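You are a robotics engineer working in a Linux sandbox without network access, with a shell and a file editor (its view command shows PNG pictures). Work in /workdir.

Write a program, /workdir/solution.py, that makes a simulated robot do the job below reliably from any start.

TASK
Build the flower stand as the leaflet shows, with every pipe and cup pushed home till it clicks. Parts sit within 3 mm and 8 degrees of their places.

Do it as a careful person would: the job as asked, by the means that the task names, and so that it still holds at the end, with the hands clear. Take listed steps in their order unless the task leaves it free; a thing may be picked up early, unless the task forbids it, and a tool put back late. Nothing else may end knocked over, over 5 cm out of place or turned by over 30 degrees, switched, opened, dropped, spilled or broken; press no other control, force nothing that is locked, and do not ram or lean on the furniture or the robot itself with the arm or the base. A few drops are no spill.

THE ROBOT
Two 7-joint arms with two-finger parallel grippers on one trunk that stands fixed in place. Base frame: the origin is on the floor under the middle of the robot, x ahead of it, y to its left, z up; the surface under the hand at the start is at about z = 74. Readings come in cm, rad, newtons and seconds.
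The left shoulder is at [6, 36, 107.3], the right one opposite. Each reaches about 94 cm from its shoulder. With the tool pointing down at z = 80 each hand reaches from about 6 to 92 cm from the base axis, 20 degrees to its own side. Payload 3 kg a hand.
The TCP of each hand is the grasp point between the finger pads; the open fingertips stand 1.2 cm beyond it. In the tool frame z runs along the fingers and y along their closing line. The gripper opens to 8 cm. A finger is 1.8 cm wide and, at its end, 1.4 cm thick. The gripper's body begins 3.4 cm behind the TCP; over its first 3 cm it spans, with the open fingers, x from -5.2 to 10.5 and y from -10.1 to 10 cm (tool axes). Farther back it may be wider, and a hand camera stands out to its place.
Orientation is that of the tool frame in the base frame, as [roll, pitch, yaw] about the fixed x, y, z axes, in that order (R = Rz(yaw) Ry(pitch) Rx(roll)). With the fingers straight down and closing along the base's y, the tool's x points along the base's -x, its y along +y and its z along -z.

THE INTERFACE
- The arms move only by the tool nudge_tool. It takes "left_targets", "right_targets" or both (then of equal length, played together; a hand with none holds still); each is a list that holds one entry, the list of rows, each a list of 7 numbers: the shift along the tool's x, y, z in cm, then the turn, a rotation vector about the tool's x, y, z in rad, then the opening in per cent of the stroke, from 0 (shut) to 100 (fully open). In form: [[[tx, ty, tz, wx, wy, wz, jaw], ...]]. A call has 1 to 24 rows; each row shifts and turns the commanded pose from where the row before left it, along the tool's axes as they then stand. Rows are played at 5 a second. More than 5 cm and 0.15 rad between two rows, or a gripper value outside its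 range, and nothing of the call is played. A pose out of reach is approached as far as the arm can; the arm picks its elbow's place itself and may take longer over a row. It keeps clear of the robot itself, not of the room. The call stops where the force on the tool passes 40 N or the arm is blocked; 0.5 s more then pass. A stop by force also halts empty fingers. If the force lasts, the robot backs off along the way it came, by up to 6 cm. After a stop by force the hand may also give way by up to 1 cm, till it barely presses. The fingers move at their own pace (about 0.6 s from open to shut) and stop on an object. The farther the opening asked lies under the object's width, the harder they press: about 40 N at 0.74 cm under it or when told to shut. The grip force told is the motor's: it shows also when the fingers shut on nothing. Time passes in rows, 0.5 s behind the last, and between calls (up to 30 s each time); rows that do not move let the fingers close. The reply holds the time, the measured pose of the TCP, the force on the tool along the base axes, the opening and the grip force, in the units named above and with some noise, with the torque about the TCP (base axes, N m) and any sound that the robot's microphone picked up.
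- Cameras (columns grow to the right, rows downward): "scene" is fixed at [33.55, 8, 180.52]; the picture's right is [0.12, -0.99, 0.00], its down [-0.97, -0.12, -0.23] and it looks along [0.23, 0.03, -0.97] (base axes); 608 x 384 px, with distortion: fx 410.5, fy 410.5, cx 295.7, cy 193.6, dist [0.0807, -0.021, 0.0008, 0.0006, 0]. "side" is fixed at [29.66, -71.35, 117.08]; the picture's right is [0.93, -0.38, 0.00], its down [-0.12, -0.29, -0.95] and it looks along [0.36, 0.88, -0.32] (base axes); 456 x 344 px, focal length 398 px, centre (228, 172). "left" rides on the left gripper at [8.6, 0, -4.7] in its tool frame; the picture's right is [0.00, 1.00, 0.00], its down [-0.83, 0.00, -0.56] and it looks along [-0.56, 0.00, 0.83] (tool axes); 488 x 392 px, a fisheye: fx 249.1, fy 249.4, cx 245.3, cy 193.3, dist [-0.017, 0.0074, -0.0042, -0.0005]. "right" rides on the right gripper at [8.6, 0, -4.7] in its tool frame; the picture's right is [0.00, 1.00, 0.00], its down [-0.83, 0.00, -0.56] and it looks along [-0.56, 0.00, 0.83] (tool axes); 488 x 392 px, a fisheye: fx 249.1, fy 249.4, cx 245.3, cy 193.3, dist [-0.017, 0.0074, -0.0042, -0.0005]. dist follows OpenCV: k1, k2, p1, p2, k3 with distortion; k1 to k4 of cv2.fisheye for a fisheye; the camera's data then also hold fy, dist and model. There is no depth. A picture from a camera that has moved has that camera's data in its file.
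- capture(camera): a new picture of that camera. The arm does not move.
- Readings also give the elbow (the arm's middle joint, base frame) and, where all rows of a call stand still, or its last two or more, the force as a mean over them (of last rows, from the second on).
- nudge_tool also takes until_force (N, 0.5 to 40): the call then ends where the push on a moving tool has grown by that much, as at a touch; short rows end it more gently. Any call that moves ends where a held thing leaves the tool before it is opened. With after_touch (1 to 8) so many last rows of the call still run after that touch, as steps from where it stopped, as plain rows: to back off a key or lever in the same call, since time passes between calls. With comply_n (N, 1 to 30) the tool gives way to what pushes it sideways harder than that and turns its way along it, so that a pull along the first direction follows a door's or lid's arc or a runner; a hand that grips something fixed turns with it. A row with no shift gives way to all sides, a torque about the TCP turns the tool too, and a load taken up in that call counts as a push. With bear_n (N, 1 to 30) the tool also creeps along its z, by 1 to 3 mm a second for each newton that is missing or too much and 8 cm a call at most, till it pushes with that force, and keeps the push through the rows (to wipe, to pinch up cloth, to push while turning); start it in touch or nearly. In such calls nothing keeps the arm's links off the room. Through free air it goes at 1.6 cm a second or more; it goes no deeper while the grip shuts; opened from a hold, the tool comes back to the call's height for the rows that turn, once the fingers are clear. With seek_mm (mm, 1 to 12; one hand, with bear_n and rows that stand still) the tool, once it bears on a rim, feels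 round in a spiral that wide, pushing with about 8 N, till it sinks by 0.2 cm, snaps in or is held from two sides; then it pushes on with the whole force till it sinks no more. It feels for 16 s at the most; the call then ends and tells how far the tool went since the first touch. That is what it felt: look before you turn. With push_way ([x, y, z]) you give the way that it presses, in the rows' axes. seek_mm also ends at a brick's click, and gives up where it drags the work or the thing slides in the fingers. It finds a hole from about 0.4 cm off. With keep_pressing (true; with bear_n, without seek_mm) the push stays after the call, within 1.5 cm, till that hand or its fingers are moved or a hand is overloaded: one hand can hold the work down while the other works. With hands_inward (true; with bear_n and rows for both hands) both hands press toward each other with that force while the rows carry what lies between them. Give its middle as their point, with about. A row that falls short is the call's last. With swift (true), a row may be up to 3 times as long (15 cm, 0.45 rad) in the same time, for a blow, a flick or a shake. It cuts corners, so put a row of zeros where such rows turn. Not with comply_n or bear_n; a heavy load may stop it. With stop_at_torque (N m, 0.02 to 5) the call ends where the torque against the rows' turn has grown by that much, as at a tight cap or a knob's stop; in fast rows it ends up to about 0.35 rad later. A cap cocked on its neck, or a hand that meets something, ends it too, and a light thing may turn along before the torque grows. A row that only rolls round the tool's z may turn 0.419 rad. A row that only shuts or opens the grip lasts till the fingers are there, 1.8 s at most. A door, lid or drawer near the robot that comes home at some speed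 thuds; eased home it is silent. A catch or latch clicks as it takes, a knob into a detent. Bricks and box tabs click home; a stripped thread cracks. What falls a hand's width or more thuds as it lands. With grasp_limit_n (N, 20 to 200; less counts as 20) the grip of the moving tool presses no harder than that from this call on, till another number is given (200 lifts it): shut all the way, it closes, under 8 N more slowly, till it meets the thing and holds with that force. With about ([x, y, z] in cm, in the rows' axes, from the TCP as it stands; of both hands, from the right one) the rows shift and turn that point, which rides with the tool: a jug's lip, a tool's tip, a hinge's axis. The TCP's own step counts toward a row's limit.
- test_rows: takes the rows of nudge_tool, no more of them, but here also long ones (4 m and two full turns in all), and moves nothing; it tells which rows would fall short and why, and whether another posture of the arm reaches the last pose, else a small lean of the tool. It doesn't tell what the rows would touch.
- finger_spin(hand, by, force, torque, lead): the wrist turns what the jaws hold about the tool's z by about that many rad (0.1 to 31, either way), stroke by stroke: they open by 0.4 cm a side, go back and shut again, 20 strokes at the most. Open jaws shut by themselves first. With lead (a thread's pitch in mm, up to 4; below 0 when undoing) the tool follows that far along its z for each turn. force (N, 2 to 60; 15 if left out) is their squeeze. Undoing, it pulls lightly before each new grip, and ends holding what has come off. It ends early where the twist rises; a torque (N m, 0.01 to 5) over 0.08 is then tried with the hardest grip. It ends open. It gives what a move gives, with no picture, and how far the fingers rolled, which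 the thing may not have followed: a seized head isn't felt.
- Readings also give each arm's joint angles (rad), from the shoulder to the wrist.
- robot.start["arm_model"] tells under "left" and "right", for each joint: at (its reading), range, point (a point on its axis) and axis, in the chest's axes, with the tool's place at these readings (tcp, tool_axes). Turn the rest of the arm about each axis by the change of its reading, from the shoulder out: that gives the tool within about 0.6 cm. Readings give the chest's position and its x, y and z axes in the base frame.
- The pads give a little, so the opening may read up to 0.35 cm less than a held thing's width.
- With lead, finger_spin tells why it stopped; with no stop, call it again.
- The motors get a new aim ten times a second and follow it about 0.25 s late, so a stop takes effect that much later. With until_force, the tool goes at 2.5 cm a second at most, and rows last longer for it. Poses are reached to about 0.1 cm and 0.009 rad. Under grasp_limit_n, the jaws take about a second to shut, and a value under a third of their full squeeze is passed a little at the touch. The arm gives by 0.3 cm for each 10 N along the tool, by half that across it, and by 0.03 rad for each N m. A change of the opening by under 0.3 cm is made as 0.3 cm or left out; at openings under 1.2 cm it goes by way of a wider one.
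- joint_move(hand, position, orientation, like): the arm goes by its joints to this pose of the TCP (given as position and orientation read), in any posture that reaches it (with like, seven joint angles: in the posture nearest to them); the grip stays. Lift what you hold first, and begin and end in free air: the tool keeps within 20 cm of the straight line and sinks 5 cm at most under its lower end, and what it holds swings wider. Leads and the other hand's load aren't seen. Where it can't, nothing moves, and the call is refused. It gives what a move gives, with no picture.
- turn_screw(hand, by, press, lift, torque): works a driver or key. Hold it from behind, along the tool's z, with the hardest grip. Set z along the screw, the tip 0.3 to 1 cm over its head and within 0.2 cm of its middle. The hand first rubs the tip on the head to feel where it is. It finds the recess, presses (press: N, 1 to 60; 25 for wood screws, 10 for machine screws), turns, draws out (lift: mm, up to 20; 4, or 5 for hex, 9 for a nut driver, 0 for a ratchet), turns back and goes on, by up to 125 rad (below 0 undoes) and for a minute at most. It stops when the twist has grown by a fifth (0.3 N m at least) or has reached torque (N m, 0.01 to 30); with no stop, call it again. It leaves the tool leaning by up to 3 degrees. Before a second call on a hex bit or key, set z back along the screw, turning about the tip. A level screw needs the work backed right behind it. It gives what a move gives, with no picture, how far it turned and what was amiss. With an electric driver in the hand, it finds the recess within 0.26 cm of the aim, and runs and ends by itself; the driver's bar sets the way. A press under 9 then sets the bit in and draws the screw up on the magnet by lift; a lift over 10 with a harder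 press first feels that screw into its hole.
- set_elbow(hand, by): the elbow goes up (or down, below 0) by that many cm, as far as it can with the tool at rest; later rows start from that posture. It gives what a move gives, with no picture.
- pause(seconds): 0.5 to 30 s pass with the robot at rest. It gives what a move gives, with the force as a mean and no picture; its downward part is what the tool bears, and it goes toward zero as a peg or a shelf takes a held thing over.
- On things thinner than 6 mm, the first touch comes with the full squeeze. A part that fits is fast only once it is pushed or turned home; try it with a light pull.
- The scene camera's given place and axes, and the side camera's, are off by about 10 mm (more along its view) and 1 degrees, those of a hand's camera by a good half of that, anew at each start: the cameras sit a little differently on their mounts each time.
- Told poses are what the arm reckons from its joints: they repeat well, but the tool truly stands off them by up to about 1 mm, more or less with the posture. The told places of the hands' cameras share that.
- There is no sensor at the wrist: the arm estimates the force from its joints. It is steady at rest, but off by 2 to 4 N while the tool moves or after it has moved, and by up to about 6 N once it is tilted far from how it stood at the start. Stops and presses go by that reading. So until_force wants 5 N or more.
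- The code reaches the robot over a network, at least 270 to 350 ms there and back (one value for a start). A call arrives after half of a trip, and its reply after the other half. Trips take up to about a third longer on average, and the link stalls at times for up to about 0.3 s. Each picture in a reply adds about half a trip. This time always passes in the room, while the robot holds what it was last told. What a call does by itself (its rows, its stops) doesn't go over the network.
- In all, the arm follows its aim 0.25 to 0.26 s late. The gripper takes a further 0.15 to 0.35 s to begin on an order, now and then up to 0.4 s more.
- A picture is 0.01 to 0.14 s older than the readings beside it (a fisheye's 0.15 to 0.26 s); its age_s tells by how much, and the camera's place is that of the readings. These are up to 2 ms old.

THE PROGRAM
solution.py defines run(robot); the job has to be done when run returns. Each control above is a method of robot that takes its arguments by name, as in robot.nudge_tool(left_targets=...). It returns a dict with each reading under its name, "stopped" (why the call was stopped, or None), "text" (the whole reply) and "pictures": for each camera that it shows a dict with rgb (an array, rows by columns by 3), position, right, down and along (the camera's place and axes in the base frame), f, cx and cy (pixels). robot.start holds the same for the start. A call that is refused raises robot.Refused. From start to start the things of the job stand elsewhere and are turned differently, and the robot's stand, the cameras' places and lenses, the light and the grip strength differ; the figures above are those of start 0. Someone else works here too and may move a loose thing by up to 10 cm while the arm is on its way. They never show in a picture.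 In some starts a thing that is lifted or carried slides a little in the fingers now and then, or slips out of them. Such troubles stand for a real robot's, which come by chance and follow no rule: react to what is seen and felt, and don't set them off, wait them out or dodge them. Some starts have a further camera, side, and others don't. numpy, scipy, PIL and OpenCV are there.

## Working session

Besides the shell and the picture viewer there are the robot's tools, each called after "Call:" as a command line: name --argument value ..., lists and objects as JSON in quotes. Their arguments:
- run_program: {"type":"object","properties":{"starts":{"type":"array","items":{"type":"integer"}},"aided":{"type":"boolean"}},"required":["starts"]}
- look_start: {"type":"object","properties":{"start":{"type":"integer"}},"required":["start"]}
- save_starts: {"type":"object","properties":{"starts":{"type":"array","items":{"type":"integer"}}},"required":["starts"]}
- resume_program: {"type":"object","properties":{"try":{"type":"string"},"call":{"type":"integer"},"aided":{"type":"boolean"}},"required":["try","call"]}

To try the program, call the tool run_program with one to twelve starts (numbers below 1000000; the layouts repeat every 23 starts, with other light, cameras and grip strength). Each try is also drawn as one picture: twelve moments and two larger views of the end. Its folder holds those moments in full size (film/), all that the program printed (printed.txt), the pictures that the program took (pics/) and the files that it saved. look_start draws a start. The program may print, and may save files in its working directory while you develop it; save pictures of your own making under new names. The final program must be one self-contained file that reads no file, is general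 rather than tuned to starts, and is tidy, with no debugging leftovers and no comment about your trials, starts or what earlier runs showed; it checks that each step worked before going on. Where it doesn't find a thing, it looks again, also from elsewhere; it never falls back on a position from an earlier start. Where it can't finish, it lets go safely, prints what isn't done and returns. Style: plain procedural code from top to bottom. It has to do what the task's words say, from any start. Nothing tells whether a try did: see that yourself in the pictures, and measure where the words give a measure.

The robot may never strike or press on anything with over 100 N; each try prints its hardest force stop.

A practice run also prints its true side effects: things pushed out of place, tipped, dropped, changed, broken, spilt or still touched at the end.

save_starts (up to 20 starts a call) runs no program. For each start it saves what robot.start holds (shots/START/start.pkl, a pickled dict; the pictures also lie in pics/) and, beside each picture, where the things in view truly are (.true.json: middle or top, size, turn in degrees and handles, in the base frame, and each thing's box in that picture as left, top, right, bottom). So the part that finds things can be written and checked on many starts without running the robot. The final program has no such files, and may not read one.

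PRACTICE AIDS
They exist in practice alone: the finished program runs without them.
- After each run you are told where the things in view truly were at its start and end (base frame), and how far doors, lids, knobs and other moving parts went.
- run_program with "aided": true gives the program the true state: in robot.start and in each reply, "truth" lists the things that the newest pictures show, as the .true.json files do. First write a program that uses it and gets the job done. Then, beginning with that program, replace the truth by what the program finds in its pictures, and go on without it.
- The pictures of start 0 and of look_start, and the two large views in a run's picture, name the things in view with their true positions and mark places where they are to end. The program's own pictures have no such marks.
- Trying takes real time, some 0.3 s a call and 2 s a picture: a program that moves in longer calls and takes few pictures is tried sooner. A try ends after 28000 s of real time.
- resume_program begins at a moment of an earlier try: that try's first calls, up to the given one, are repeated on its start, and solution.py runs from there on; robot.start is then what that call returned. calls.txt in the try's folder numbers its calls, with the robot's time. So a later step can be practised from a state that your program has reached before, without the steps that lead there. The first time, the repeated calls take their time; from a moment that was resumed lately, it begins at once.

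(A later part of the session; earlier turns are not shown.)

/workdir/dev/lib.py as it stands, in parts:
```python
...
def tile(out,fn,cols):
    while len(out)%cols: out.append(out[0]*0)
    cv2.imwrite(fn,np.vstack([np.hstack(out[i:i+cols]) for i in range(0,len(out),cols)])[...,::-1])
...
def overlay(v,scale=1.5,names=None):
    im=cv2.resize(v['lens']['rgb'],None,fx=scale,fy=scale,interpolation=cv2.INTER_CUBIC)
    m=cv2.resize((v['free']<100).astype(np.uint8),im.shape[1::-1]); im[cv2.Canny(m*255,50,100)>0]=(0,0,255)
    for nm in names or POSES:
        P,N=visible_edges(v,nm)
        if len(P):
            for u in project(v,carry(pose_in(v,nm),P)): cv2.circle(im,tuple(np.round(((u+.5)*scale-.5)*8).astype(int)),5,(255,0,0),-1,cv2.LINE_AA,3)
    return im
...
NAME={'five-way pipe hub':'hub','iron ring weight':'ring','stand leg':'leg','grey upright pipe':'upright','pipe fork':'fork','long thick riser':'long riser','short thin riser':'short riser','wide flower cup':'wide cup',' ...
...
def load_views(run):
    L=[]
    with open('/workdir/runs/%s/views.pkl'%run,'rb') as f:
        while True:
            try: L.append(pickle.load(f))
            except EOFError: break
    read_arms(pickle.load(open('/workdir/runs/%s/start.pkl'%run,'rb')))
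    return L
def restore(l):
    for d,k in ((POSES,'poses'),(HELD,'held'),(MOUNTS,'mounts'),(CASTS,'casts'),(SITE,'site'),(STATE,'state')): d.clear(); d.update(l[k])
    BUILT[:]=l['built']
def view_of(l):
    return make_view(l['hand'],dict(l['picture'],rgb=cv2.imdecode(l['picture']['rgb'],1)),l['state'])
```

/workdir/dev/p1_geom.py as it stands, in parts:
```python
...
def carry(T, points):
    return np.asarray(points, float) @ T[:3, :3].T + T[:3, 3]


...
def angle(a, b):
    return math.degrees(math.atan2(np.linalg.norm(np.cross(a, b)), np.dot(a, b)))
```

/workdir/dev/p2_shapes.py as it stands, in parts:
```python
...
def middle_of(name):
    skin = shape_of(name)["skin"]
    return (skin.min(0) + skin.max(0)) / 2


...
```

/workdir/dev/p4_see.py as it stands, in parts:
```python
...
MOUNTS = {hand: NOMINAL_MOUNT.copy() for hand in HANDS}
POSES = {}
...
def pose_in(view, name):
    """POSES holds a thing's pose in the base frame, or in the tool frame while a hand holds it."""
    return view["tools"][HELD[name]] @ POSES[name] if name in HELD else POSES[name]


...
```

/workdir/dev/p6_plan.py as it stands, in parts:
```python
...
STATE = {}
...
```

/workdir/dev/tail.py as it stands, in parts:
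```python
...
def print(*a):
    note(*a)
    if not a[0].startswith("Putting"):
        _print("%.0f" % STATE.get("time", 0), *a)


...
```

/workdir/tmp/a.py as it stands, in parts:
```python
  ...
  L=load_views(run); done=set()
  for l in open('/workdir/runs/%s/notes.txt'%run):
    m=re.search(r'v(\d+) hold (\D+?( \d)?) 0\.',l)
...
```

View /workdir/tmp/a.png

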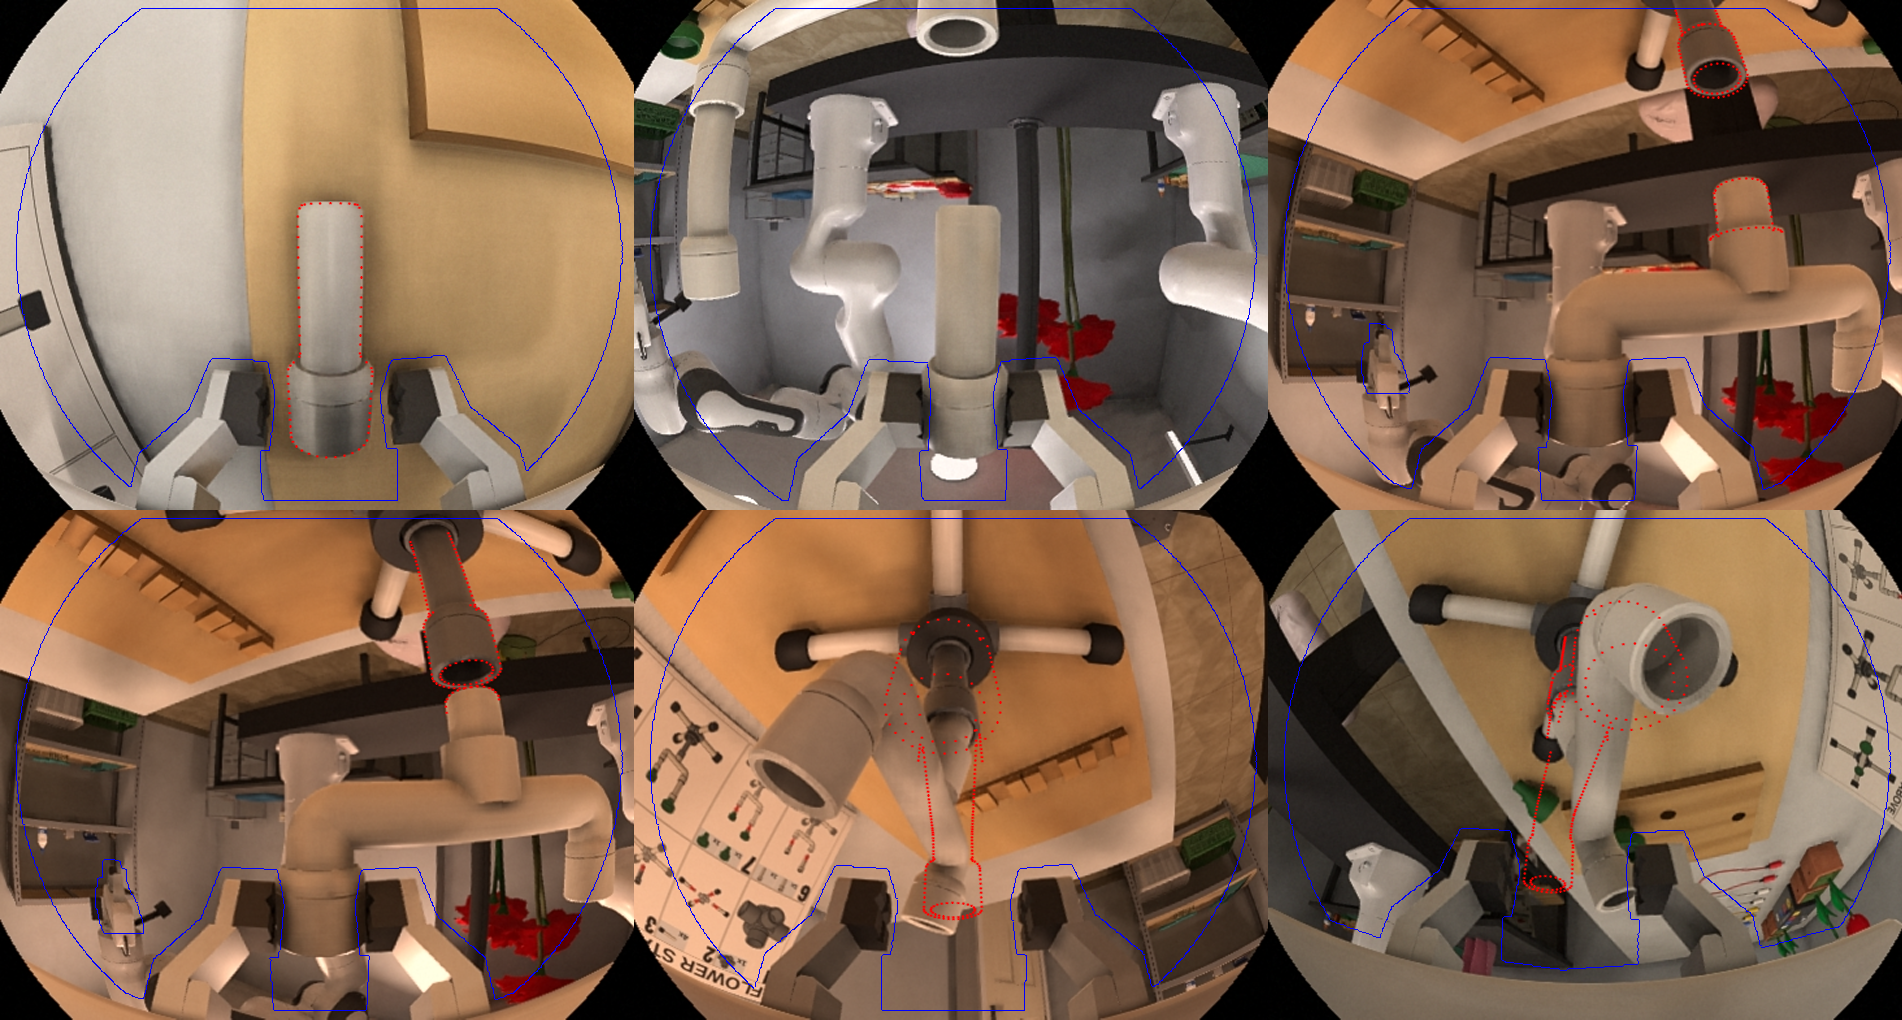

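```bash
cd /workdir/runs; for r in 012_start126 013_start119 013_start127 012_start133 012_start124 012_start120 013_start135; do echo == $r; grep -v neighbour $r/notes.txt | cut -c1-140 | grep -B4 -E "Setback" | grep -vE "^--|again|found" | head -24; done
```

```text
== 012_start126
 724 v76 hold long riser 0.77 [-0.02  0.    0.  ] [-0.    0.05  0.  ]
 724 v76 seat long riser 0.56 [ 0.56 88.  ] [66.73 12.35 92.05] [-0.02 -0.02  0.01]
 727 v76 aim long riser [ 0.1  -0.32  2.3 ] 0.42
 728 v76 probe long riser [-0.06 -0.29  2.31] [-0.6  1.5 -0.6] [-1.2  1.9 -1.6]
 730 v76 Setback: the long riser does not go in.
 821 v90 confirm long riser 0.79 [ 0.06  0.01 -0.13]
 821 v90 pick correction long riser [-0.14  0.04  0.26]
 833 v91 hold long riser 0.96 [ 0.22  0.07 -0.04] [-0.38 -1.58  0.68]
 833 v91 seat long riser 0.16 [ 0.16 90.  ] [69.1   3.6  92.37] [ 0.08 -0.01  0.02]
 833 v91 Setback: the stand is not where it was.
 912 v105 confirm long riser 0.77 [ 0.07 -0.01 -0.2 ]
 912 v105 pick correction long riser [-0.28  0.    0.27]
 923 v106 hold long riser 0.79 [-0.06 -0.01 -0.01] [-0.05  1.09  0.1 ]
 923 v106 seat long riser 0.1 [  0.1 105. ] [69.08  4.51 92.52] [0.06 0.89 0.16]
 923 v106 Setback: the stand is not where it was.
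1013 v120 confirm long riser 0.75 [ 0.02  0.03 -0.16]
1013 v120 pick correction long riser [-0.17 -0.01  0.32]
1025 v121 hold long riser 0.95 [ 0.19  0.02 -0.01] [ 0.01 -1.05 -0.02]
1025 v121 seat long riser 0.15 [ 0.15 83.  ] [69.04  3.41 92.36] [ 0.01 -0.2  -0.01]
1025 v121 Setback: the stand is not where it was.
1104 v135 confirm long riser 0.76 [ 0.08  0.02 -0.2 ]
1104 v135 pick correction long riser [-0.33  0.03  0.38]
1115 v136 hold long riser 0.76 [-0.11  0.01  0.02] [-0.11  1.59  0.22]
1115 v136 seat long riser 0.1 [  0.11 100.  ] [69.09  4.37 92.52] [0.1  0.79 0.16]
== 013_start119
 528 v54 pick correction upright [ 0.01 -0.01 -0.12]
 540 v55 hold upright 0.9 [-0.74  0.07  0.08] [-0.1   3.48  0.19]
 540 v55 seat upright 0.8 [ 0.75 99.  ] [61.33  4.01 78.66] [ 0.05 -0.08 -0.15]
 544 v56 hold upright 0.0 [ 0.2  -0.01 -0.06] [ 0.01 -2.57 -0.03]
 544 v56 Setback: the upright has shifted in the fingers.
 629 v70 pick correction upright [-0.    0.01 -0.07]
 639 v71 hold upright 0.94 [-0.01  0.03  0.07] [-0.16  0.94  0.3 ]
 639 v71 seat upright 0.82 [ 0.83 93.  ] [61.32  4.01 78.65] [ 0.01  0.02 -0.13]
 642 v72 hold upright 0.0 [ 0.01  0.01 -0.  ] [-0.13  0.21  0.22]
 642 v72 Setback: the upright has shifted in the fingers.
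 724 v86 pick correction upright [ 0.03 -0.07 -0.01]
 738 v87 hold upright 0.86 [0.14 0.11 0.07] [-0.37 -0.09  0.65]
 738 v87 seat upright 0.83 [ 0.82 89.  ] [61.29  4.03 78.65] [-0.03  0.06 -0.08]
 742 v88 hold upright 0.0 [-0.03  0.01  0.  ] [-0.    0.48  0.01]
 742 v88 Setback: the upright has shifted in the fingers.
== 013_start127
 180 v22 hold upright 0.95 [0.09 0.02 0.02] [ 0.01 -0.9  -0.15]
 191 v22 Putting the ring aside.
 191 v22 pick ring right 3.38 [66.9  -3.95 76.65] 1.93 [ 80.14 -37.01  75.85] 0.0
 212 v23 confirm ring 0.81 [-0.07  0.11 -0.05]
 216 v23 Setback: the fingers met something beside the ring.
 637 v69   TEXT nudge_tool heard: snap
 640 v69 push upright 1.7 1
 644 v69 pick ring right 1.83 [ 79.92 -34.42  75.81] 43.16 [58.72  5.76 79.85] 41.96
 656 v70 confirm ring 0.83 [-0.14  0.    0.11]
 660 v70 Setback: the fingers met something beside the ring.
== 012_start133
 454 v48 aim leg 4 [-0.22 -0.16  2.4 ] 0.33
 457 v48 probe leg 4 [-0.22  0.01  1.42] [-0.8  1.1  2.3] [1.4 3.  6. ]
 459 v49 hold leg 4 0.82 [ 0.57  0.01 -0.01] [0.05 4.86 0.05]
 459 v49 seat leg 4 0.6 [ 0.44 72.  ] [72.4  12.51 76.91] [-0.06 -0.05 -0.2 ]
 462 v49 Setback: the leg 4 met something on its way in.
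 597 v68   TEXT nudge_tool heard: snap
 602 v68 push leg 4 16.45 1
 616 v68 pick upright right 1.35 [ 58.52 -20.8   76.82] 40.05 [72.33 11.04 84.1 ] 42.15
 626 v69 confirm upright 0.37 [-0.03  0.02 -0.32]
 626 v69 Setback: the upright is not where it was.
 673 v81 I do not see the upright.
 673 v81 Setback: the upright is not in sight.
 736 v93 pick upright left 2.34 [82.8  68.67 75.82] 30.32 [72.04  9.83 87.1 ] 60.51
 746 v94 confirm upright 0.28 [0.82 0.95 0.39]
 746 v94 Setback: the upright is not where it was.
 800 v106 pick upright right 1.8 [ 58.53 -20.93  76.7 ] 39.13 [71.96 10.24 83.73] 45.71
 813 v107 confirm upright 0.37 [-0.07  0.13 -0.3 ]
 813 v107 Setback: the upright is not where it was.
 860 v119 I do not see the upright.
 860 v119 Setback: the upright is not in sight.
== 012_start124
 458 v47 confirm upright 0.47 [0.08 0.18 0.57]
 462 v48 confirm upright 0.5 [0.49 0.37 0.18]
 462 v48 pick correction upright [ 0.07 -0.53 -0.15]
 475 v49 hold upright 0.0 [0. 0. 0.] [0. 0. 0.]
 475 v49 Setback: the upright has shifted in the fingers.
 700 v75 pick correction fork [ 0.    0.05 -0.03]
 702 v75 askew 0.05
 702 v75   TEXT nudge_tool heard: snap
 706 v75 push fork -0.72 1
 710 v75 Setback: the long riser cannot be taken.
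1246 v150 confirm short riser 0.94 [-0.03  0.07 -0.19]
1251 v151 confirm short riser 0.92 [-0.01 -0.03  0.03]
1251 v151 pick correction short riser [ 0.09  0.   -0.03]
1262 v152 hold short riser 0.0 [0. 0. 0.] [0. 0. 0.]
1262 v152 Setback: the short riser has shifted in the fingers.
1344 v165 confirm short riser 0.91 [-0.03  0.02 -0.11]
1349 v166 confirm short riser 0.9 [-0.03  0.01 -0.03]
1349 v166 pick correction short riser [-0.07  0.05  0.06]
1360 v167 hold short riser 0.0 [0. 0. 0.] [0. 0. 0.]
1360 v167 Setback: the short riser has shifted in the fingers.
1436 v180 confirm short riser 0.89 [-0.11  0.04 -0.01]
1441 v181 confirm short riser 0.91 [ 0.01  0.01 -0.01]
1441 v181 pick correction short riser [-0.02 -0.04  0.04]
1451 v182 hold short riser 0.0 [0. 0. 0.] [0. 0. 0.]
== 012_start120
  81 v15 confirm upright 0.89 [-0.01  0.01  0.02]
  81 v15 pick correction upright [ 0.04 -0.09  0.04]
  92 v16 hold upright 0.96 [0.61 0.04 0.02] [-0.04 -4.29  0.48]
  92 v16   TEXT nudge_tool stopped in row 4 (left hand): the held thing left the tool; the commanded pose is now the measured one
  93 v16 Setback: the left arm stopped in row 4 (left hand): the held thing left the tool; the commanded pose is now the measured one.
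 513 v62 confirm upright 0.77 [-0.02  0.    0.13]
 518 v63 confirm upright 0.69 [-0.01  0.01 -0.06]
 518 v63 pick correction upright [-0.05  0.    0.04]
 522 v63   TEXT nudge_tool stopped in row 7 (left hand): the held thing left the tool; the commanded pose is now the measured one
 525 v63 Setback: the left arm stopped in row 7 (left hand): the held thing left the tool; the commanded pose is now the measured one.
 624 v80 confirm ring 0.82 [ 0.05  0.05 -0.01]
 628 v81 confirm ring 0.78 [0.   0.05 0.01]
 628 v81 pick correction ring [ 0.01 -0.    0.01]
 631 v81   TEXT nudge_tool stopped in row 5 (left hand): the held thing left the tool; the commanded pose is now the measured one
 633 v81 Setback: the left arm stopped in row 5 (left hand): the held thing left the tool; the commanded pose is now the measured one.
== 013_start135
 496 v51 confirm ring 0.83 [-0.08 -0.04  0.1 ]
 501 v52 confirm ring 0.83 [-0.02  0.01 -0.01]
 501 v52 pick correction ring [-0.06 -0.01  0.1 ]
 507 v52   TEXT nudge_tool heard: thud | stopped in row 4 (left hand): the held thing left the tool; the commanded pose is now the measured 
 510 v52 Setback: the left arm stopped in row 4 (left hand): the held thing left the tool; the commanded pose is now the measured one.
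 708 v75 confirm long riser 0.87 [0.08 0.02 0.  ]
 713 v76 confirm long riser 0.86 [-0.01  0.    0.01]
 713 v76 pick correction long riser [ 0.09 -0.02 -0.02]
 719 v76   TEXT nudge_tool heard: thud | stopped in row 8 (left hand): the held thing left the tool; the commanded pose is now the measured 
 722 v76 Setback: the left arm stopped in row 8 (left hand): the held thing left the tool; the commanded pose is now the measured one.
```

```bash
cd /workdir/runs; grep -v neighbour 012_start126/notes.txt | cut -c1-140 | sed -n '/pick fork/,/Setback/p' | tail -50 | head -36; grep -A8 "^ 730" 012_start126/notes.txt | cut -c1-160; awk '$1>660 && $1<700' 012_start126/moves.txt | cut -c1-110; echo; awk '$1>211 && $1<218 || $1>655 && $1<662' 013_start127/moves.txt | cut -c1-120; echo;  grep -v neighbour 012_start133/notes.txt | sed -n '/pick leg 4/,/Setback/p' | head -22 | cut -c1-130
```

```text
 615 v62 probe fork [ 0.05 -0.07  0.24] [-1.  -0.1 -1.6] [ 0.3 -0.3 -0.8]
 618 v62 pick fork left 0.51 [71.86  8.44 89.76] 10.65 [71.86  8.44 89.76] 10.65
 630 v63 confirm fork 0.48 [-0.08  0.01  0.08]
 635 v64 confirm fork 0.55 [0.02 0.03 0.02]
 635 v64 pick correction fork [-0.01  0.   -0.08]
 637 v64 askew -1.61
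 638 v64   TEXT nudge_tool heard: snap
 643 v64 push fork 0.69 1
 646 v64 pick long riser right 1.46 [ 71.21 -52.1   76.1 ] 26.9 [ 67.18  10.58 101.24] 59.41
 657 v65 confirm long riser 0.81 [-0.1  -0.09  0.22]
 661 v66 confirm long riser 0.71 [ 0.1   0.05 -0.13]
 661 v66 pick correction long riser [-0.18  0.05  0.2 ]
 672 v67 hold long riser 0.77 [-0.21 -0.02  0.  ] [ 0.07  4.52 -0.17]
 676 v68 hold long riser 0.8 [ 0.25 -0.02 -0.06] [ 0.08 -2.15 -0.18]
 676 v68 seat long riser 0.45 [ 0.49 95.  ] [66.74 12.14 92.11] [-0.34  1.06 -0.24]
 680 v68 aim long riser [ 0.05 -0.05  2.26] 0.13
 682 v68 probe long riser [-0.07  0.05  2.14] [-1.1  0.7  0.4] [-0.7  0.1 -0.3]
 683 v69 hold long riser 0.78 [-0.26  0.01  0.06] [-0.08  2.2   0.18]
 683 v69 seat long riser 0.55 [ 0.57 86.  ] [66.65 12.32 91.94] [-0.08  0.18 -0.17]
 686 v69 aim long riser [0.1  0.05 2.4 ] 0.38
 688 v69 probe long riser [0.06 0.04 2.4 ] [-1.4  0.5 -0.6] [-2.   0.4  1.5]
 689 v70 hold long riser 0.72 [ 0.02 -0.   -0.01] [ 0.01 -0.13 -0.03]
 689 v70 seat long riser 0.57 [ 0.57 87.  ] [66.73 12.28 92.05] [ 0.08 -0.04  0.11]
 692 v70 aim long riser [-0.13  0.04  2.33] 0.12
 693 v70 probe long riser [-0.27  0.05  2.28] [-1.2  1.   0.5] [-0.4  0.6 -0.6]
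 695 v71 hold long riser 0.78 [ 0.03 -0.   -0.  ] [ 0.02 -0.07 -0.04]
 695 v71 seat long riser 0.57 [ 0.57 87.  ] [66.72 12.31 92.04] [-0.02  0.03 -0.01]
 698 v71 aim long riser [0.02 0.24 2.3 ] 0.22
 699 v71 probe long riser [-0.08  0.27  2.29] [-0.4  1.  -0.9] [-1.5  0.8 -0.8]
 701 v72 hold long riser 0.75 [ 0.01 -0.   -0.  ] [-0.01 -0.11  0.03]
 701 v72 seat long riser 0.57 [ 0.59 87.  ] [66.71 12.32 92.01] [-0.01  0.   -0.03]
 704 v72 aim long riser [-0.06 -0.22  2.35] 0.22
 705 v72 probe long riser [-0.16 -0.18  2.31] [-0.9  1.8 -1.2] [-1.2  1.6 -1.5]
 706 v73 hold long riser 0.74 [ 0.02 -0.   -0.01] [ 0.   -0.11 -0.01]
 706 v73 seat long riser 0.58 [ 0.58 87.  ] [66.7  12.32 92.04] [-0.01  0.    0.03]
 709 v73 aim long riser [0.29 0.04 2.3 ] 0.15
 730 v76 Setback: the long riser does not go in.
 795 v88 again block 0.71 hub 0.23 wide cup 0.61 narrow cup 0.65 long riser 0.59 short riser 0.49
 795 v88 found hub 0.56 [71.89  8.4  77.76] 0.31
 795 v88 found short riser 0.51 [ 81.99 -16.09  77.59] 83.37
 795 v88 pick long riser right 1.54 [ 71.27 -52.24  76.2 ] 26.78 [ 68.16   3.64 101.23] 59.77
 816 v89 confirm long riser 0.82 [-0.07  0.05  0.29]
 816 v89 neighbour wide cup 0.61
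 821 v90 confirm long riser 0.79 [ 0.06  0.01 -0.13]
 821 v90 pick correction long riser [-0.14  0.04  0.26]
661.2 r rows 14 uf 12  p [71.09, -52.21, 76.58] F [-0.1, -0.5, -0.3] w 4.08 q [-0.45  1.08  0.34  1.18 -0.4   
663.5 r rows 2 uf None  p [71.18, -52.15, 76.38] F [0.0, -0.6, -1.3] w 4.08 q [-0.44  1.08  0.34  1.18 -0.4   
665.1 r rows 2 uf None  p [71.17, -52.16, 76.37] F [-0.3, -0.3, -1.5] w 2.62 q [-0.44  1.08  0.34  1.18 -0.4  
667.1 r rows 6 uf None  p [71.12, -52.11, 83.31] F [0.7, 0.3, -1.0] w 2.62 q [-0.48  0.96  0.39  1.22 -0.39  1
672.5 r rows 21 uf None  p [67.31, 10.59, 108.0] F [-1.4, 0.0, -1.5] w 2.62 q [-0.34  1.17  1.35  1.41 -0.1   
676.5 r rows 10 uf 10  p [67.33, 10.08, 103.96] F [-0.9, 1.0, -1.1] w 2.62 q [-0.37  1.27  1.35  1.44 -0.08  0
680.0 r rows 6 uf 10  p [66.94, 11.23, 103.3] F [-0.7, 0.1, -0.3] w 2.62 q [-0.34  1.24  1.32  1.45 -0.1   0.7
681.8 r rows 11 uf 7 STOP p [66.88, 11.32, 103.18] F [-1.1, 0.7, 0.4] w 2.62 q [-0.34  1.24  1.32  1.46 -0.09 
683.2 r rows 3 uf None  p [66.98, 11.22, 103.84] F [-0.8, -0.2, -1.6] w 2.62 q [-0.34  1.23  1.32  1.45 -0.09 
686.2 r rows 4 uf 10  p [67.01, 11.36, 103.17] F [-2.0, 0.4, 1.5] w 2.62 q [-0.34  1.27  1.34  1.44 -0.08  0.8
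687.9 r rows 12 uf 7 STOP p [66.96, 11.32, 103.16] F [-1.4, 0.5, -0.6] w 2.62 q [-0.34  1.28  1.34  1.45 -0.08
689.1 r rows 2 uf None  p [66.85, 11.43, 103.48] F [-0.2, -0.1, -1.7] w 2.62 q [-0.35  1.26  1.34  1.46 -0.08 
691.7 r rows 3 uf 10  p [66.87, 11.43, 103.21] F [-0.4, 0.6, -0.6] w 2.62 q [-0.35  1.26  1.34  1.46 -0.08  0.
693.4 r rows 11 uf 7 STOP p [66.75, 11.45, 103.16] F [-1.2, 1.0, 0.5] w 2.62 q [-0.35  1.27  1.34  1.47 -0.08 
694.8 r rows 3 uf None  p [67.02, 11.23, 103.64] F [-1.4, 1.2, -0.7] w 2.62 q [-0.35  1.26  1.34  1.45 -0.08  
697.6 r rows 3 uf 10  p [67.09, 11.47, 103.17] F [-1.5, 0.8, -0.8] w 2.62 q [-0.34  1.27  1.34  1.45 -0.08  0.
699.3 r rows 11 uf 7 STOP p [67.01, 11.52, 103.16] F [-0.4, 1.0, -0.9] w 2.62 q [-0.34  1.27  1.34  1.45 -0.07

211.6 r rows 21 uf None  p [66.89, -3.89, 83.68] F [0.7, 0.8, -0.3] w 7.23 q [ 0.29  0.75  0.23  1.6  -0.19  0.85  0.33]
216.4 r rows 16 uf 12 STOP p [66.8, -3.83, 78.08] F [0.7, 0.4, 1.0] w 7.23 q [ 0.32  0.84  0.2   1.59 -0.22  0.74  0.35]
217.6 r rows 2 uf None  p [66.78, -3.85, 78.12] F [2.3, 1.8, 0.7] w 7.23 q [ 0.32  0.84  0.19  1.6  -0.23  0.74  0.36]
655.6 r rows 7 uf None  p [80.11, -34.26, 82.7] F [1.4, -1.2, 1.0] w 7.23 q [-0.43  0.9   0.46  1.58  0.7   0.56  1.33]
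659.6 r rows 15 uf 12 STOP p [79.85, -34.4, 78.39] F [0.6, 2.0, 3.2] w 7.23 q [-0.43  0.98  0.47  1.55  0.72  0.5   1.27
660.9 r rows 2 uf None  p [79.84, -34.41, 78.38] F [0.2, 2.3, 4.0] w 7.23 q [-0.43  0.98  0.47  1.55  0.72  0.5   1.27]

 417 v42 pick leg 4 left 0.91 [82.56 37.88 77.2 ] 15.53 [72.18 19.94 78.02] 14.41
 422 v43 confirm leg 4 0.93 [ 0.02 -0.02 -0.12]
 427 v44 confirm leg 4 0.87 [0.01 0.03 0.05]
 427 v44 pick correction leg 4 [ 0.03  0.   -0.07]
 434 v45 hold leg 4 0.89 [-0.02  0.01 -0.02] [-0.01 -0.08 -0.02]
 434 v45 seat leg 4 0.61 [ 0. 19.] [72.33 13.34 77.41] [0.22 0.58 0.13]
 438 v46 hold leg 4 0.84 [-0.02  0.    0.01] [ 0.   -0.1   0.01]
 438 v46 seat leg 4 0.66 [ 0.62 57.  ] [72.39 13.37 77.31] [ 0.04  0.02 -0.12]
 440 v46 aim leg 4 [-0.04 -0.16  2.3 ] 0.22
 443 v46 probe leg 4 [-0.03 -0.04  1.43] [ 0.1  0.7 -1.1] [-0.7  2.2 -2.1]
 444 v47 hold leg 4 0.82 [-0.01  0.    0.01] [ 0.   -0.04  0.02]
 444 v47 seat leg 4 0.66 [ 0.69 58.  ] [72.44 13.09 77.23] [-0.    0.01 -0.05]
 447 v47 aim leg 4 [ 0.01 -0.09  2.39] 0.26
 450 v47 probe leg 4 [-0.02 -0.11  1.45] [0.9 0.4 0.5] [-0.5  0.8  3.6]
 452 v48 hold leg 4 0.83 [ 0.01 -0.   -0.01] [-0.    0.1  -0.01]
 452 v48 seat leg 4 0.67 [ 0.66 58.  ] [72.37 12.88 77.14] [-0.09 -0.01 -0.07]
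 454 v48 aim leg 4 [-0.22 -0.16  2.4 ] 0.33
 457 v48 probe leg 4 [-0.22  0.01  1.42] [-0.8  1.1  2.3] [1.4 3.  6. ]
 459 v49 hold leg 4 0.82 [ 0.57  0.01 -0.01] [0.05 4.86 0.05]
 459 v49 seat leg 4 0.6 [ 0.44 72.  ] [72.4  12.51 76.91] [-0.06 -0.05 -0.2 ]
 462 v49 Setback: the leg 4 met something on its way in.
 564 v63 pick leg 4 left 0.95 [82.56 37.98 77.13] 14.8 [72.12 19.9  78.06] 14.06
```

```bash
cd /workdir; cat > tmp/a3.py <<'E'
exec(open('/workdir/dev/lib.py').read())
out=[]
for run,idx,nm in (('012_start126',67,['fork','long riser']),('012_start126',68,['fork','long riser']),('012_start126',91,['fork','long riser']),('013_start127',23,['ring']),('013_start127',70,['ring']),('012_start133',49,['hub','leg 4'])):
    L=load_views(run); l=L[idx]; restore(l); v=view_of(l)
    out.append(overlay(v,1.3,nm))
    print(run,idx,[ (t['name'],t['centre'],t.get('yaw'),t.get('tilt')) for t in l['truth'] or [] if NAME.get(t['name']) in nm], [carry(pose_in(v,n),middle_of(n)) for n in nm],STATE[l['hand']+'_gripper_width'])
tile(out,'tmp/a.png',3)
E
python3 tmp/a3.py
```

```text
012_start126 67 [('pipe fork', [71.9, 8.4, 90.3], 151.0, 0), ('long thick riser', [67.2, 11.3, 103.9], -86.0, 3)] [array([71.82,  8.45, 90.21]), array([ 67.19,  11.19, 104.02])] 2.62
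012_start126 68 [('pipe fork', [71.9, 8.4, 90.3], 151.0, 0), ('long thick riser', [67.0, 11.1, 100.0], -86.0, 2)] [array([71.82,  8.45, 90.21]), array([ 67.03,  11.14, 100.04])] 2.62
012_start126 91 [('pipe fork', [72.0, 8.4, 90.3], 150.0, 0), ('long thick riser', [69.1, 3.6, 104.1], 168.0, 0)] [array([71.73,  8.27, 90.12]), array([ 69.15,   3.61, 104.09])] 2.62
013_start127 23 [('iron ring weight', [66.8, -3.9, 75.9], 15.0, 0)] [array([66.87, -3.96, 75.8 ])] 7.23
013_start127 70 [('iron ring weight', [80.1, -34.0, 75.0], 17.0, 0)] [array([ 80.19, -33.95,  74.86])] 7.23
012_start133 49 [('five-way pipe hub', [72.3, 10.4, 78.2], 180.0, 0)] [array([72.43, 10.86, 78.38]), array([72.69, 21.07, 76.62])] 1.88
```

View /workdir/tmp/a.png

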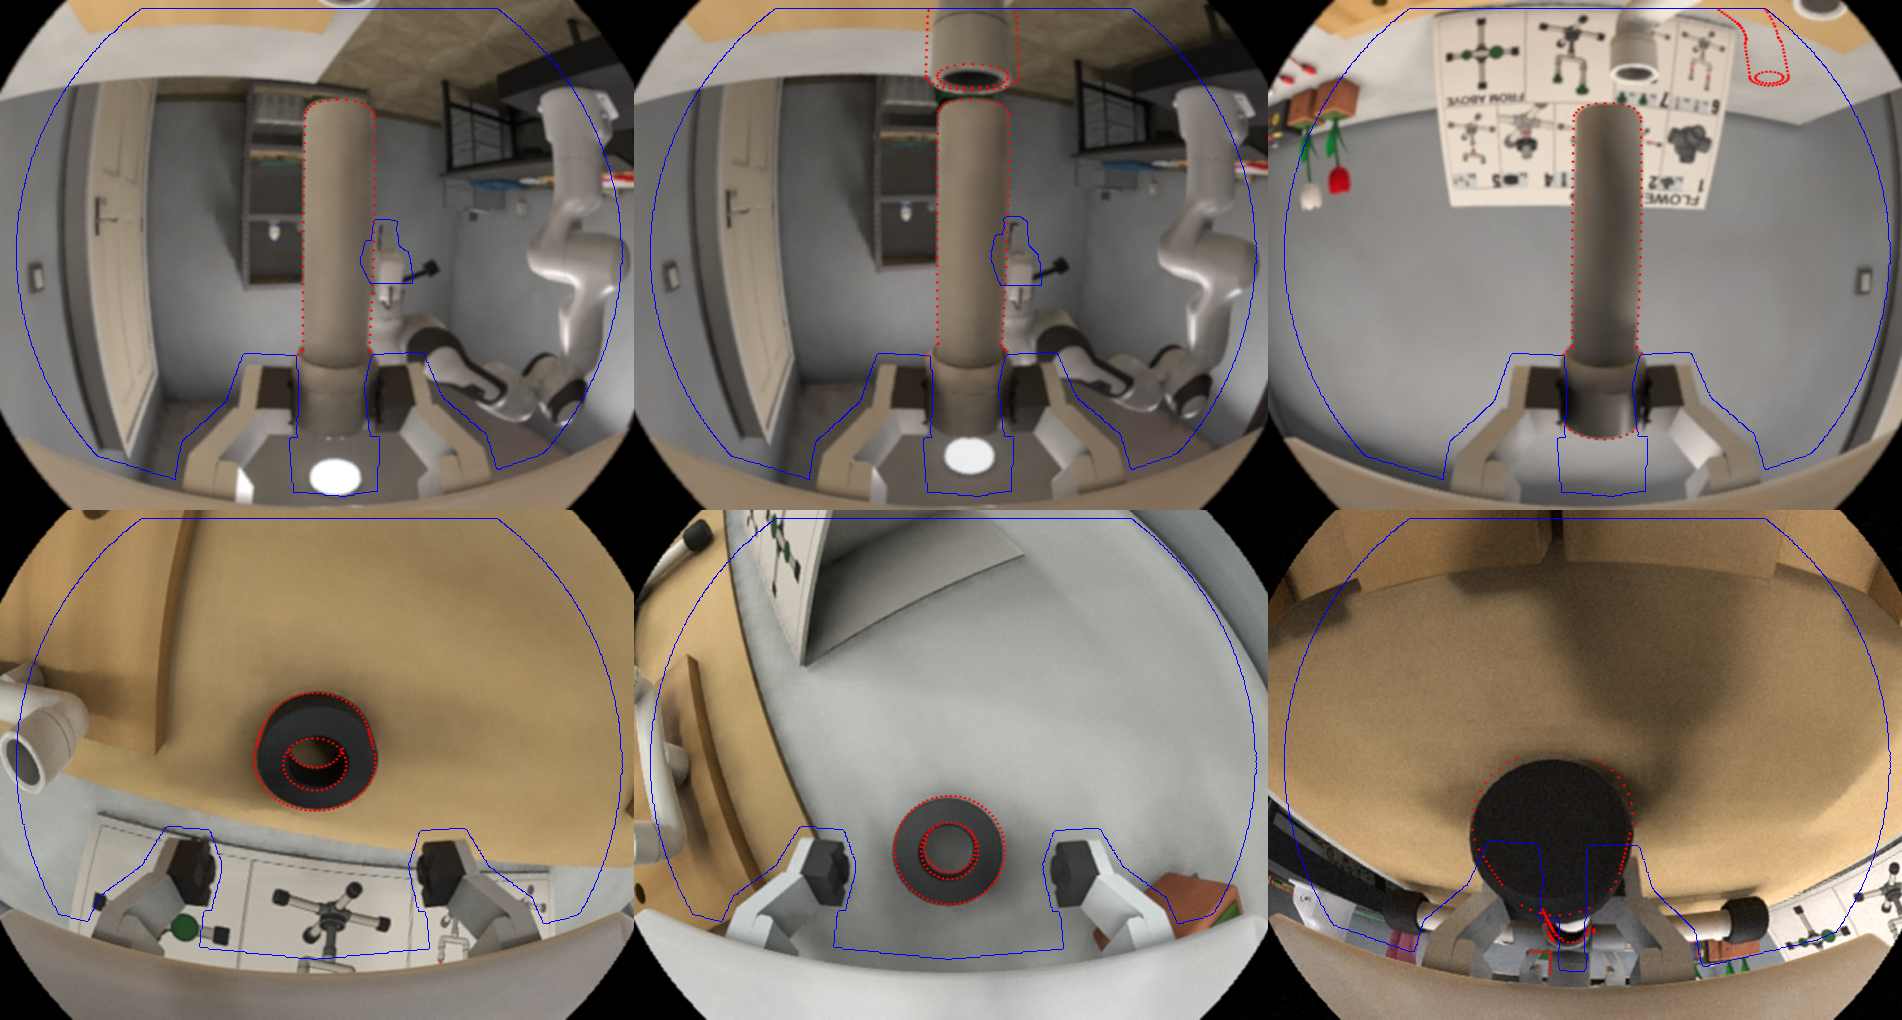

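```bash
cd /workdir; cat > tmp/a4.py <<'E'
exec(open('/workdir/dev/lib.py').read())
import os,re
for run in sorted(os.listdir('runs')):
    if not run.startswith(('012','013')): continue
    L=load_views(run); s=''
    last=None
    for line in open('runs/%s/notes.txt'%run):
        m=re.match(r'\s*(\d+) v(\d+) probe (.*?) \[(.*?)\]',line)
        if m:
            l=L[int(m[2])]; restore(l); nm=m[3]
            tip=np.linalg.solve(MOUNTS[l['hand']],POSES[nm]@np.array([0,0,-1,1.]))[:3]
            ang=math.degrees(math.atan2(tip[1],tip[2]))
            if nm!=last: s+=' | %s(%s%+.0f)'%(nm.replace(' riser','').replace(' cup','').replace('leg ','L')[:5],l['hand'][0],ang)
            last=nm
            s+=' %.1f'%float(m[4].split()[2])
    print(run[-3:],s)
L=load_views('013_start127')
for i in (23,70):
    l=L[i]; restore(l)
    print([(NAME[t['name']],t['centre'],t['yaw'],t['tilt']) for t in l['truth'] if t['name'] in NAME and 'leg' not in t['name']])
    print({n:(carry(POSES[n],middle_of(n)).round(1).tolist(),round(angle(POSES[n][:3,2],Z))) for n in POSES if 'leg' not in n})
E
python3 tmp/a4.py
```

```text
116  | L1(l-25) 0.3 | L2(l-25) 0.2 | L3(l-25) 0.2 | L4(l-25) 0.2 | uprig(r+27) 0.1 | ring(l+20) 0.1 | fork(r-12) 0.3 | long(r-29) 0.2 | short(r-19) 0.1 | wide(r+5) 0.2 | narro(r-7) 0.2
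118  | L1(l-24) 0.2 | L2(l-24) 0.2 | L3(l-24) 0.2 | L4(l-24) 0.3
120  | L1(l-26) 0.3 | L2(l-26) 0.2 | L3(l-26) 0.2 | L4(l-26) 0.3 | uprig(l-10) 0.3 | ring(l+19) 0.2 | fork(r-18) 0.2 | long(r-17) 1.5 0.2 | short(r-11) 0.1 | wide(r-0) 0.1 | narro(l-9) 0.3
124  | L1(l-24) 0.2 | L2(l-24) 0.2 | L3(l-25) 0.2 | L4(l-25) 0.2 | uprig(r-24) 0.2 | ring(r+25) 0.2 | fork(r+4) 0.2 | long(r-26) 0.2
126  | L1(l-24) 0.2 | L2(l-24) 0.2 | L3(l-24) 0.2 | L4(l-24) 0.2 | uprig(r-8) 0.1 | ring(l+21) 0.1 | fork(r-16) 0.2 | long(r-31) 2.1 2.4 2.3 2.3 2.3 2.3 2.3 2.3 2.3 0.1 | short(r-9) 0.1 | wide(r-1) 0.3 | narro(r+0) 0.2
131  | L1(l-29) 0.2 | L2(l-29) 0.2 | L3(l-31) 0.2 | L4(l-30) 0.2 | uprig(r-23) 0.2 | ring(r+18) 0.2 | fork(r-1) 0.3 | long(l-29) 0.2 | short(r-15) 0.1 | wide(l+2) 0.2 | narro(r-5) 0.2
133  | L1(l-24) 0.2 | L2(l-23) 0.2 | L3(l-24) 0.2 | L4(l+29) 1.4 1.4 1.4 1.4 0.2
137  | L1(l-27) 0.2 | L2(l-27) 0.2 | L3(l-27) 0.2 | L4(l-27) 0.3 | uprig(l-25) 1.7 1.7 1.7 1.7 0.2 | ring(r+25) 9.8 9.8 8.9 9.8 4.5 9.9 9.6 9.9 4.8 0.1 | fork(r-17) 0.7
119  | L1(l-23) 0.2 | L2(l-22) 0.2 | L3(l-22) 0.2 | L4(l-23) 0.1 | uprig(r-7) 0.3 | ring(l+23) 0.1 | fork(l-15) 0.2 | long(r-25) 0.6 | short(r-14) 0.1 | wide(r+6) 0.1 | narro(r-3) 0.2
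127  | L1(l-23) 0.2 | L2(l-22) 0.2 | L3(l-22) 0.2 | L4(l-23) 0.3 | uprig(r-24) 0.2 | ring(r+17) 0.1 | fork(r-3) 0.2 | long(r-26) 0.2 | short(r-13) 0.5 | wide(l+4) 0.3 | narro(r-9) 0.2
135  | L1(l-25) 0.2 | L2(l-24) 0.2 | L3(l-25) 0.2 | L4(l-25) 0.1 | uprig(r-23) 0.1 | ring(l+20) 0.1 | fork(r+8) 0.2 | long(l-26) 0.2 | short(l-13) 0.1 | wide(r+0) 0.2 | narro(r+19) 0.1
136 
[('hub', [36.3, 9.7, 77.2], -81.0, 16), ('ring', [66.8, -3.9, 75.9], 15.0, 0), ('upright', [53.0, -19.0, 77.7], 45.0, 87), ('fork', [66.0, -20.9, 78.9], -90.0, 0), ('long riser', [39.1, 2.3, 75.9], -122.0, 90), ('short riser', [51.6, -36.9, 75.0], -105.0, 85), ('wide cup', [41.1, -7.1, 77.5], -75.0, 0), ('narrow cup', [41.2, 19.9, 76.4], -180.0, 72), ('board', [56.0, 5.0, 74.4], -90.0, 0), ('block', [56.0, -22.0, 75.7], -90.0, 0), ('rest', [53.3, 28.2, 75.6], -90.0, 0)]
{'board': ([56.1, 5.0, 74.4], 0), 'leaflet': ([84.6, 3.6, 88.4], 59), 'block': ([56.0, -22.0, 75.6], 0), 'hub': ([36.4, 9.7, 77.5], 11), 'fork': ([66.0, -20.9, 78.9], 0), 'long riser': ([39.0, 2.3, 75.9], 90), 'short riser': ([51.5, -36.8, 75.0], 84), 'rest': ([53.4, 28.2, 75.6], 0), 'narrow cup': ([41.2, 20.0, 76.3], 72), 'wide cup': ([41.2, -7.1, 77.5], 1), 'upright': ([53.1, -19.0, 77.7], 87), 'ring': ([66.9, -4.0, 75.8], 2)}
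[('hub', [58.4, 6.0, 77.7], -180.0, 0), ('ring', [80.1, -34.0, 75.0], 17.0, 0), ('upright', [58.4, 6.0, 83.4], -118.0, 0), ('fork', [66.0, -20.9, 78.9], -90.0, 0), ('long riser', [39.1, 2.3, 75.9], -122.0, 90), ('short riser', [51.6, -36.9, 75.0], -105.0, 85), ('wide cup', [41.1, -7.1, 77.5], -75.0, 0), ('narrow cup', [41.2, 19.9, 76.4], -180.0, 72), ('block', [56.0, -22.0, 75.7], -90.0, 0)]
{'board': ([56.1, 5.0, 74.4], 0), 'leaflet': ([84.6, 3.6, 88.4], 59), 'block': ([56.0, -22.0, 75.6], 0), 'hub': ([58.4, 6.1, 77.7], 1), 'fork': ([66.0, -20.8, 78.8], 0), 'long riser': ([39.0, 2.4, 75.8], 90), 'short riser': ([51.5, -36.9, 74.9], 84), 'rest': ([53.4, 28.2, 75.6], 0), 'narrow cup': ([41.2, 19.9, 76.3], 72), 'wide cup': ([41.0, -7.2, 77.3], 1), 'upright': ([58.3, 6.2, 83.3], 1), 'ring': ([80.2, -33.9, 74.9], 0)}
```

```bash
cd /workdir; cat > tmp/a5.py <<'E'
exec(open('/workdir/dev/lib.py').read())
import os,re
for run in sorted(os.listdir('runs')):
    if not run.startswith(('011','012','013')): continue
    L=load_views(run); last={}; touched=set(); s=[]
    for i,l in enumerate(L):
        touched|=set(l['held'])
        for t in l['truth'] or []:
            n=NAME.get(t['name'],t['name'])
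            if n=='leg': continue
            if n in last and math.dist(last[n],t['centre'])>0.8 and n not in touched and n in NAME.values(): s.append((i,n,last[n],t['centre']))
            last[n]=t['centre']
    print(run,s)
E
python3 tmp/a5.py; ls runs/012_start124; cat runs/012_start124/printed.txt | tail -20; cat dev/mock.py
```

```text
011_start0 []
011_start2 []
011_start7 []
012_start116 []
012_start118 []
012_start120 []
012_start124 [(92, 'long riser', [61.3, -35.6, 75.2], [61.2, -36.7, 75.2]), (109, 'short riser', [51.3, -10.5, 75.9], [51.6, -8.9, 76.0]), (122, 'short riser', [51.6, -8.9, 76.0], [53.4, -8.8, 75.9]), (135, 'short riser', [53.4, -8.8, 75.9], [55.3, -8.7, 75.9])]
012_start126 []
012_start131 []
012_start133 []
012_start137 []
013_start119 []
013_start127 [(24, 'ring', [66.8, -3.9, 75.9], [62.7, -0.3, 75.9])]
013_start135 [(53, 'ring', [79.4, 21.4, 75.7], [77.5, 16.0, 75.9]), (77, 'long riser', [44.6, -16.1, 75.9], [51.4, -20.6, 76.1])]
013_start136 [(19, 'long riser', [71.7, 11.3, 76.1], [72.5, 11.6, 76.1])]
calls.txt
film
film.png
moves.txt
notes.txt
pics
printed.txt
solution.py
start.pkl
views.pkl
475 Setback: the upright has shifted in the fingers.
710 Setback: the long riser cannot be taken.
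819 Pushing the long riser into the open.
943 Pushing the short riser into the open.
1035 Pushing the short riser into the open.
1116 Pushing the short riser into the open.
1262 Setback: the short riser has shifted in the fingers.
1360 Setback: the short riser has shifted in the fingers.
1451 Setback: the short riser has shifted in the fingers.
1541 Setback: the short riser has shifted in the fingers.
1567 Not done: short riser, wide cup, narrow cup.
real 2923 cpu 173
# kinematic stand-in for the robot: checks plans and logic on the true layouts, without pictures
exec(open('/workdir/dev/lib.py').read())
cv2.setNumThreads(1)
MOST_SETBACKS=2
def note(*a): pass
class Mock:
    class Refused(Exception): pass
    def __init__(s,n):
        s.start=pickle.load(open('/workdir/shots/%d/start.pkl'%n,'rb')); read_arms(s.start); s.t=0; s.calls=0; s.worst=9
        s.q={h:np.array(s.start[h+'_joint angles']) for h in HANDS}; s.T={h:tool_pose(s.start,h) for h in HANDS}; s.w={h:8. for h in HANDS}
    def reply(s,stopped=None,text=''):
        r=dict(stopped=stopped,text=text,time=s.t)
        for h in HANDS: r.update({h+'_position':s.T[h][:3,3].copy(),h+'_orientation':Rotation.from_matrix(s.T[h][:3,:3]).as_euler('xyz'),h+'_joint angles':s.q[h],h+'_gripper_width':s.w[h],h+'_ft_force':[0,0,0]})
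        return r
    def nudge_tool(s,until_force=None,**kw):
        (k,(rows,)),=kw.items(); h=k[:-8]; assert len(rows)<=24; s.calls+=1; s.t+=.85
        for r in rows:
            assert np.linalg.norm(r[:3])<=5 and np.linalg.norm(r[3:6])<=.15 and 0<=r[6]<=100,r
            s.t+=max(.2,np.linalg.norm(r[:3])/2.5 if until_force else 0)
            s.T[h]=s.T[h]@twist(np.array(r[:6])); q,ok=solve_joints(h,s.T[h][None],s.q[h]); s.q[h]=q[0]
            if not ok[0]: print('   !! out of reach',h,s.T[h][:3,3],q[0])
            s.w[h]=r[6]*.08 if r[6]>0 else s.width[h]
            if (until_force==5 or until_force==6 and len(rows)==13) and np.linalg.norm(r[:3])>0: return s.reply('as was asked') 
            if until_force and until_force>15: return s.reply('as was asked','heard: snap')
        return s.reply()
    def test_rows(s,**kw):
        (k,(rows,)),=kw.items(); assert len(rows)<=24; s.t+=.35; return dict(text='ok')
def look(robot,hand): robot.t+=1; return None
def confirm(names,views): pass
def check_hold(*a): pass
def sight_seat(*a): pass
_pick=pick
def pick(robot,plan,names):
    robot.width=dict(getattr(robot,'width',{}),**{plan['hand']:plan['width']-.12}); P=placed(names[0])@plan['grip']; G=plan['goal']@plan['grip']
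    if VERB: print('  %3.0fs %-11s %s cost %.1f open %.1f  pick %s tilt %.0f  goal %s tilt %.0f'%(robot.t,names[0],plan['hand'][0],plan['cost'],plan['opening']-plan['width'],P[:3,3].round(0),angle(P[:3,2],-Z),G[:3,3].round(0),angle(G[:3,2],-Z)))
    SUM.append('%s%s%.1f'%(names[0][:2],'.' if plan['hand']=='left' else ':',plan['cost']) if names[0] not in LEGS[1:] and not (names[0]=='hub' and len(BUILT)>1) else ''); return _pick(robot,plan,names)
_put=put_down
def put_down(robot,plan,name): _put(robot,plan,name); POSES[name]=plan['goal']; SUM.append('>')
_shove=shove
def shove(robot,plan,name): robot.width=dict(getattr(robot,'width',{}),**{plan['hand']:0}); _shove(robot,plan,name); POSES[name]=shifted(POSES[name],plan['distance']*plan['way']); SUM.append('shove %s %.1f %.1f'%(plan['way'],plan['distance'],plan['cost']))
def survey(robot):
    if not SITE: choose_site(); SUM.append('site %s %.0f |'%((SITE['pose'][:2,3]-POSES['board'][:2,3]).round(0),angle(SITE['pose'][:3,0],X)))
def prepare(n):
    reset(); views,L=load(RUNS[n]); P,M,C=pickle.load(open('/workdir/tmp/gt%d.pkl'%n,'rb')); POSES.update(P); MOUNTS.update(M); CASTS.update(C)
    if POSES['board'][0,0]<0: POSES['board']=POSES['board']@frame(turn(Z,180))
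    for v in views: v['free']=free_range(v)
    find_leaflet(views); find_bare_table(views)
    for k in PARTS: POSES[k]=shifted(POSES[k],-Z*floor_gap([k]))
    BUILT[1:]=[]; SITE.clear(); UNCLICKED.clear(); JAWS.update(left=8.,right=8.)
if __name__=='__main__':
  VERB='-v' in sys.argv
  for n in [int(a) for a in sys.argv[1:] if a.isdigit()]:
    prepare(n); SUM=[]; t0=time.time(); m=Mock(n); _print=print
    if not VERB: print=lambda *a: SUM.append('[%s]'%a[0]) if not a[0].startswith(('Putting','The fl')) else None
    run(m); print=_print
    print(n,'cpu %.0f robot %.0f calls %d'%(time.time()-t0,m.t,m.calls),' '.join(x for x in SUM if x),flush=True)
def draw(fn,extra=()):
    im=np.full((560,900,3),255,np.uint8); c=POSES['board'][:3,3]
    def px(P): return np.int32(np.stack([450-(P[:,1]-c[1])*6.5,300-(P[:,0]-c[0])*6.5],1))
    if BARE:
        g=np.argwhere(BARE['room']>2)*.5+BARE['low']
        for u in px(g): cv2.circle(im,tuple(u),2,(235,235,235),-1)
    for k in POSES:
        P=carry(placed(k),shape_of(k)['skin']); col=(0,120,200) if k in FIXTURES else (200,0,0) if k in BUILT else (0,0,0) if k not in HELD else (0,0,255)
        for u in px(P): cv2.circle(im,tuple(u),1,col,-1)
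        if k not in BUILT and k not in LEGS: cv2.putText(im,k,tuple(px(P.mean(0)[None])[0]+[15,0]),0,.4,(0,120,0),1)
    cv2.imwrite(fn,im); return im
```

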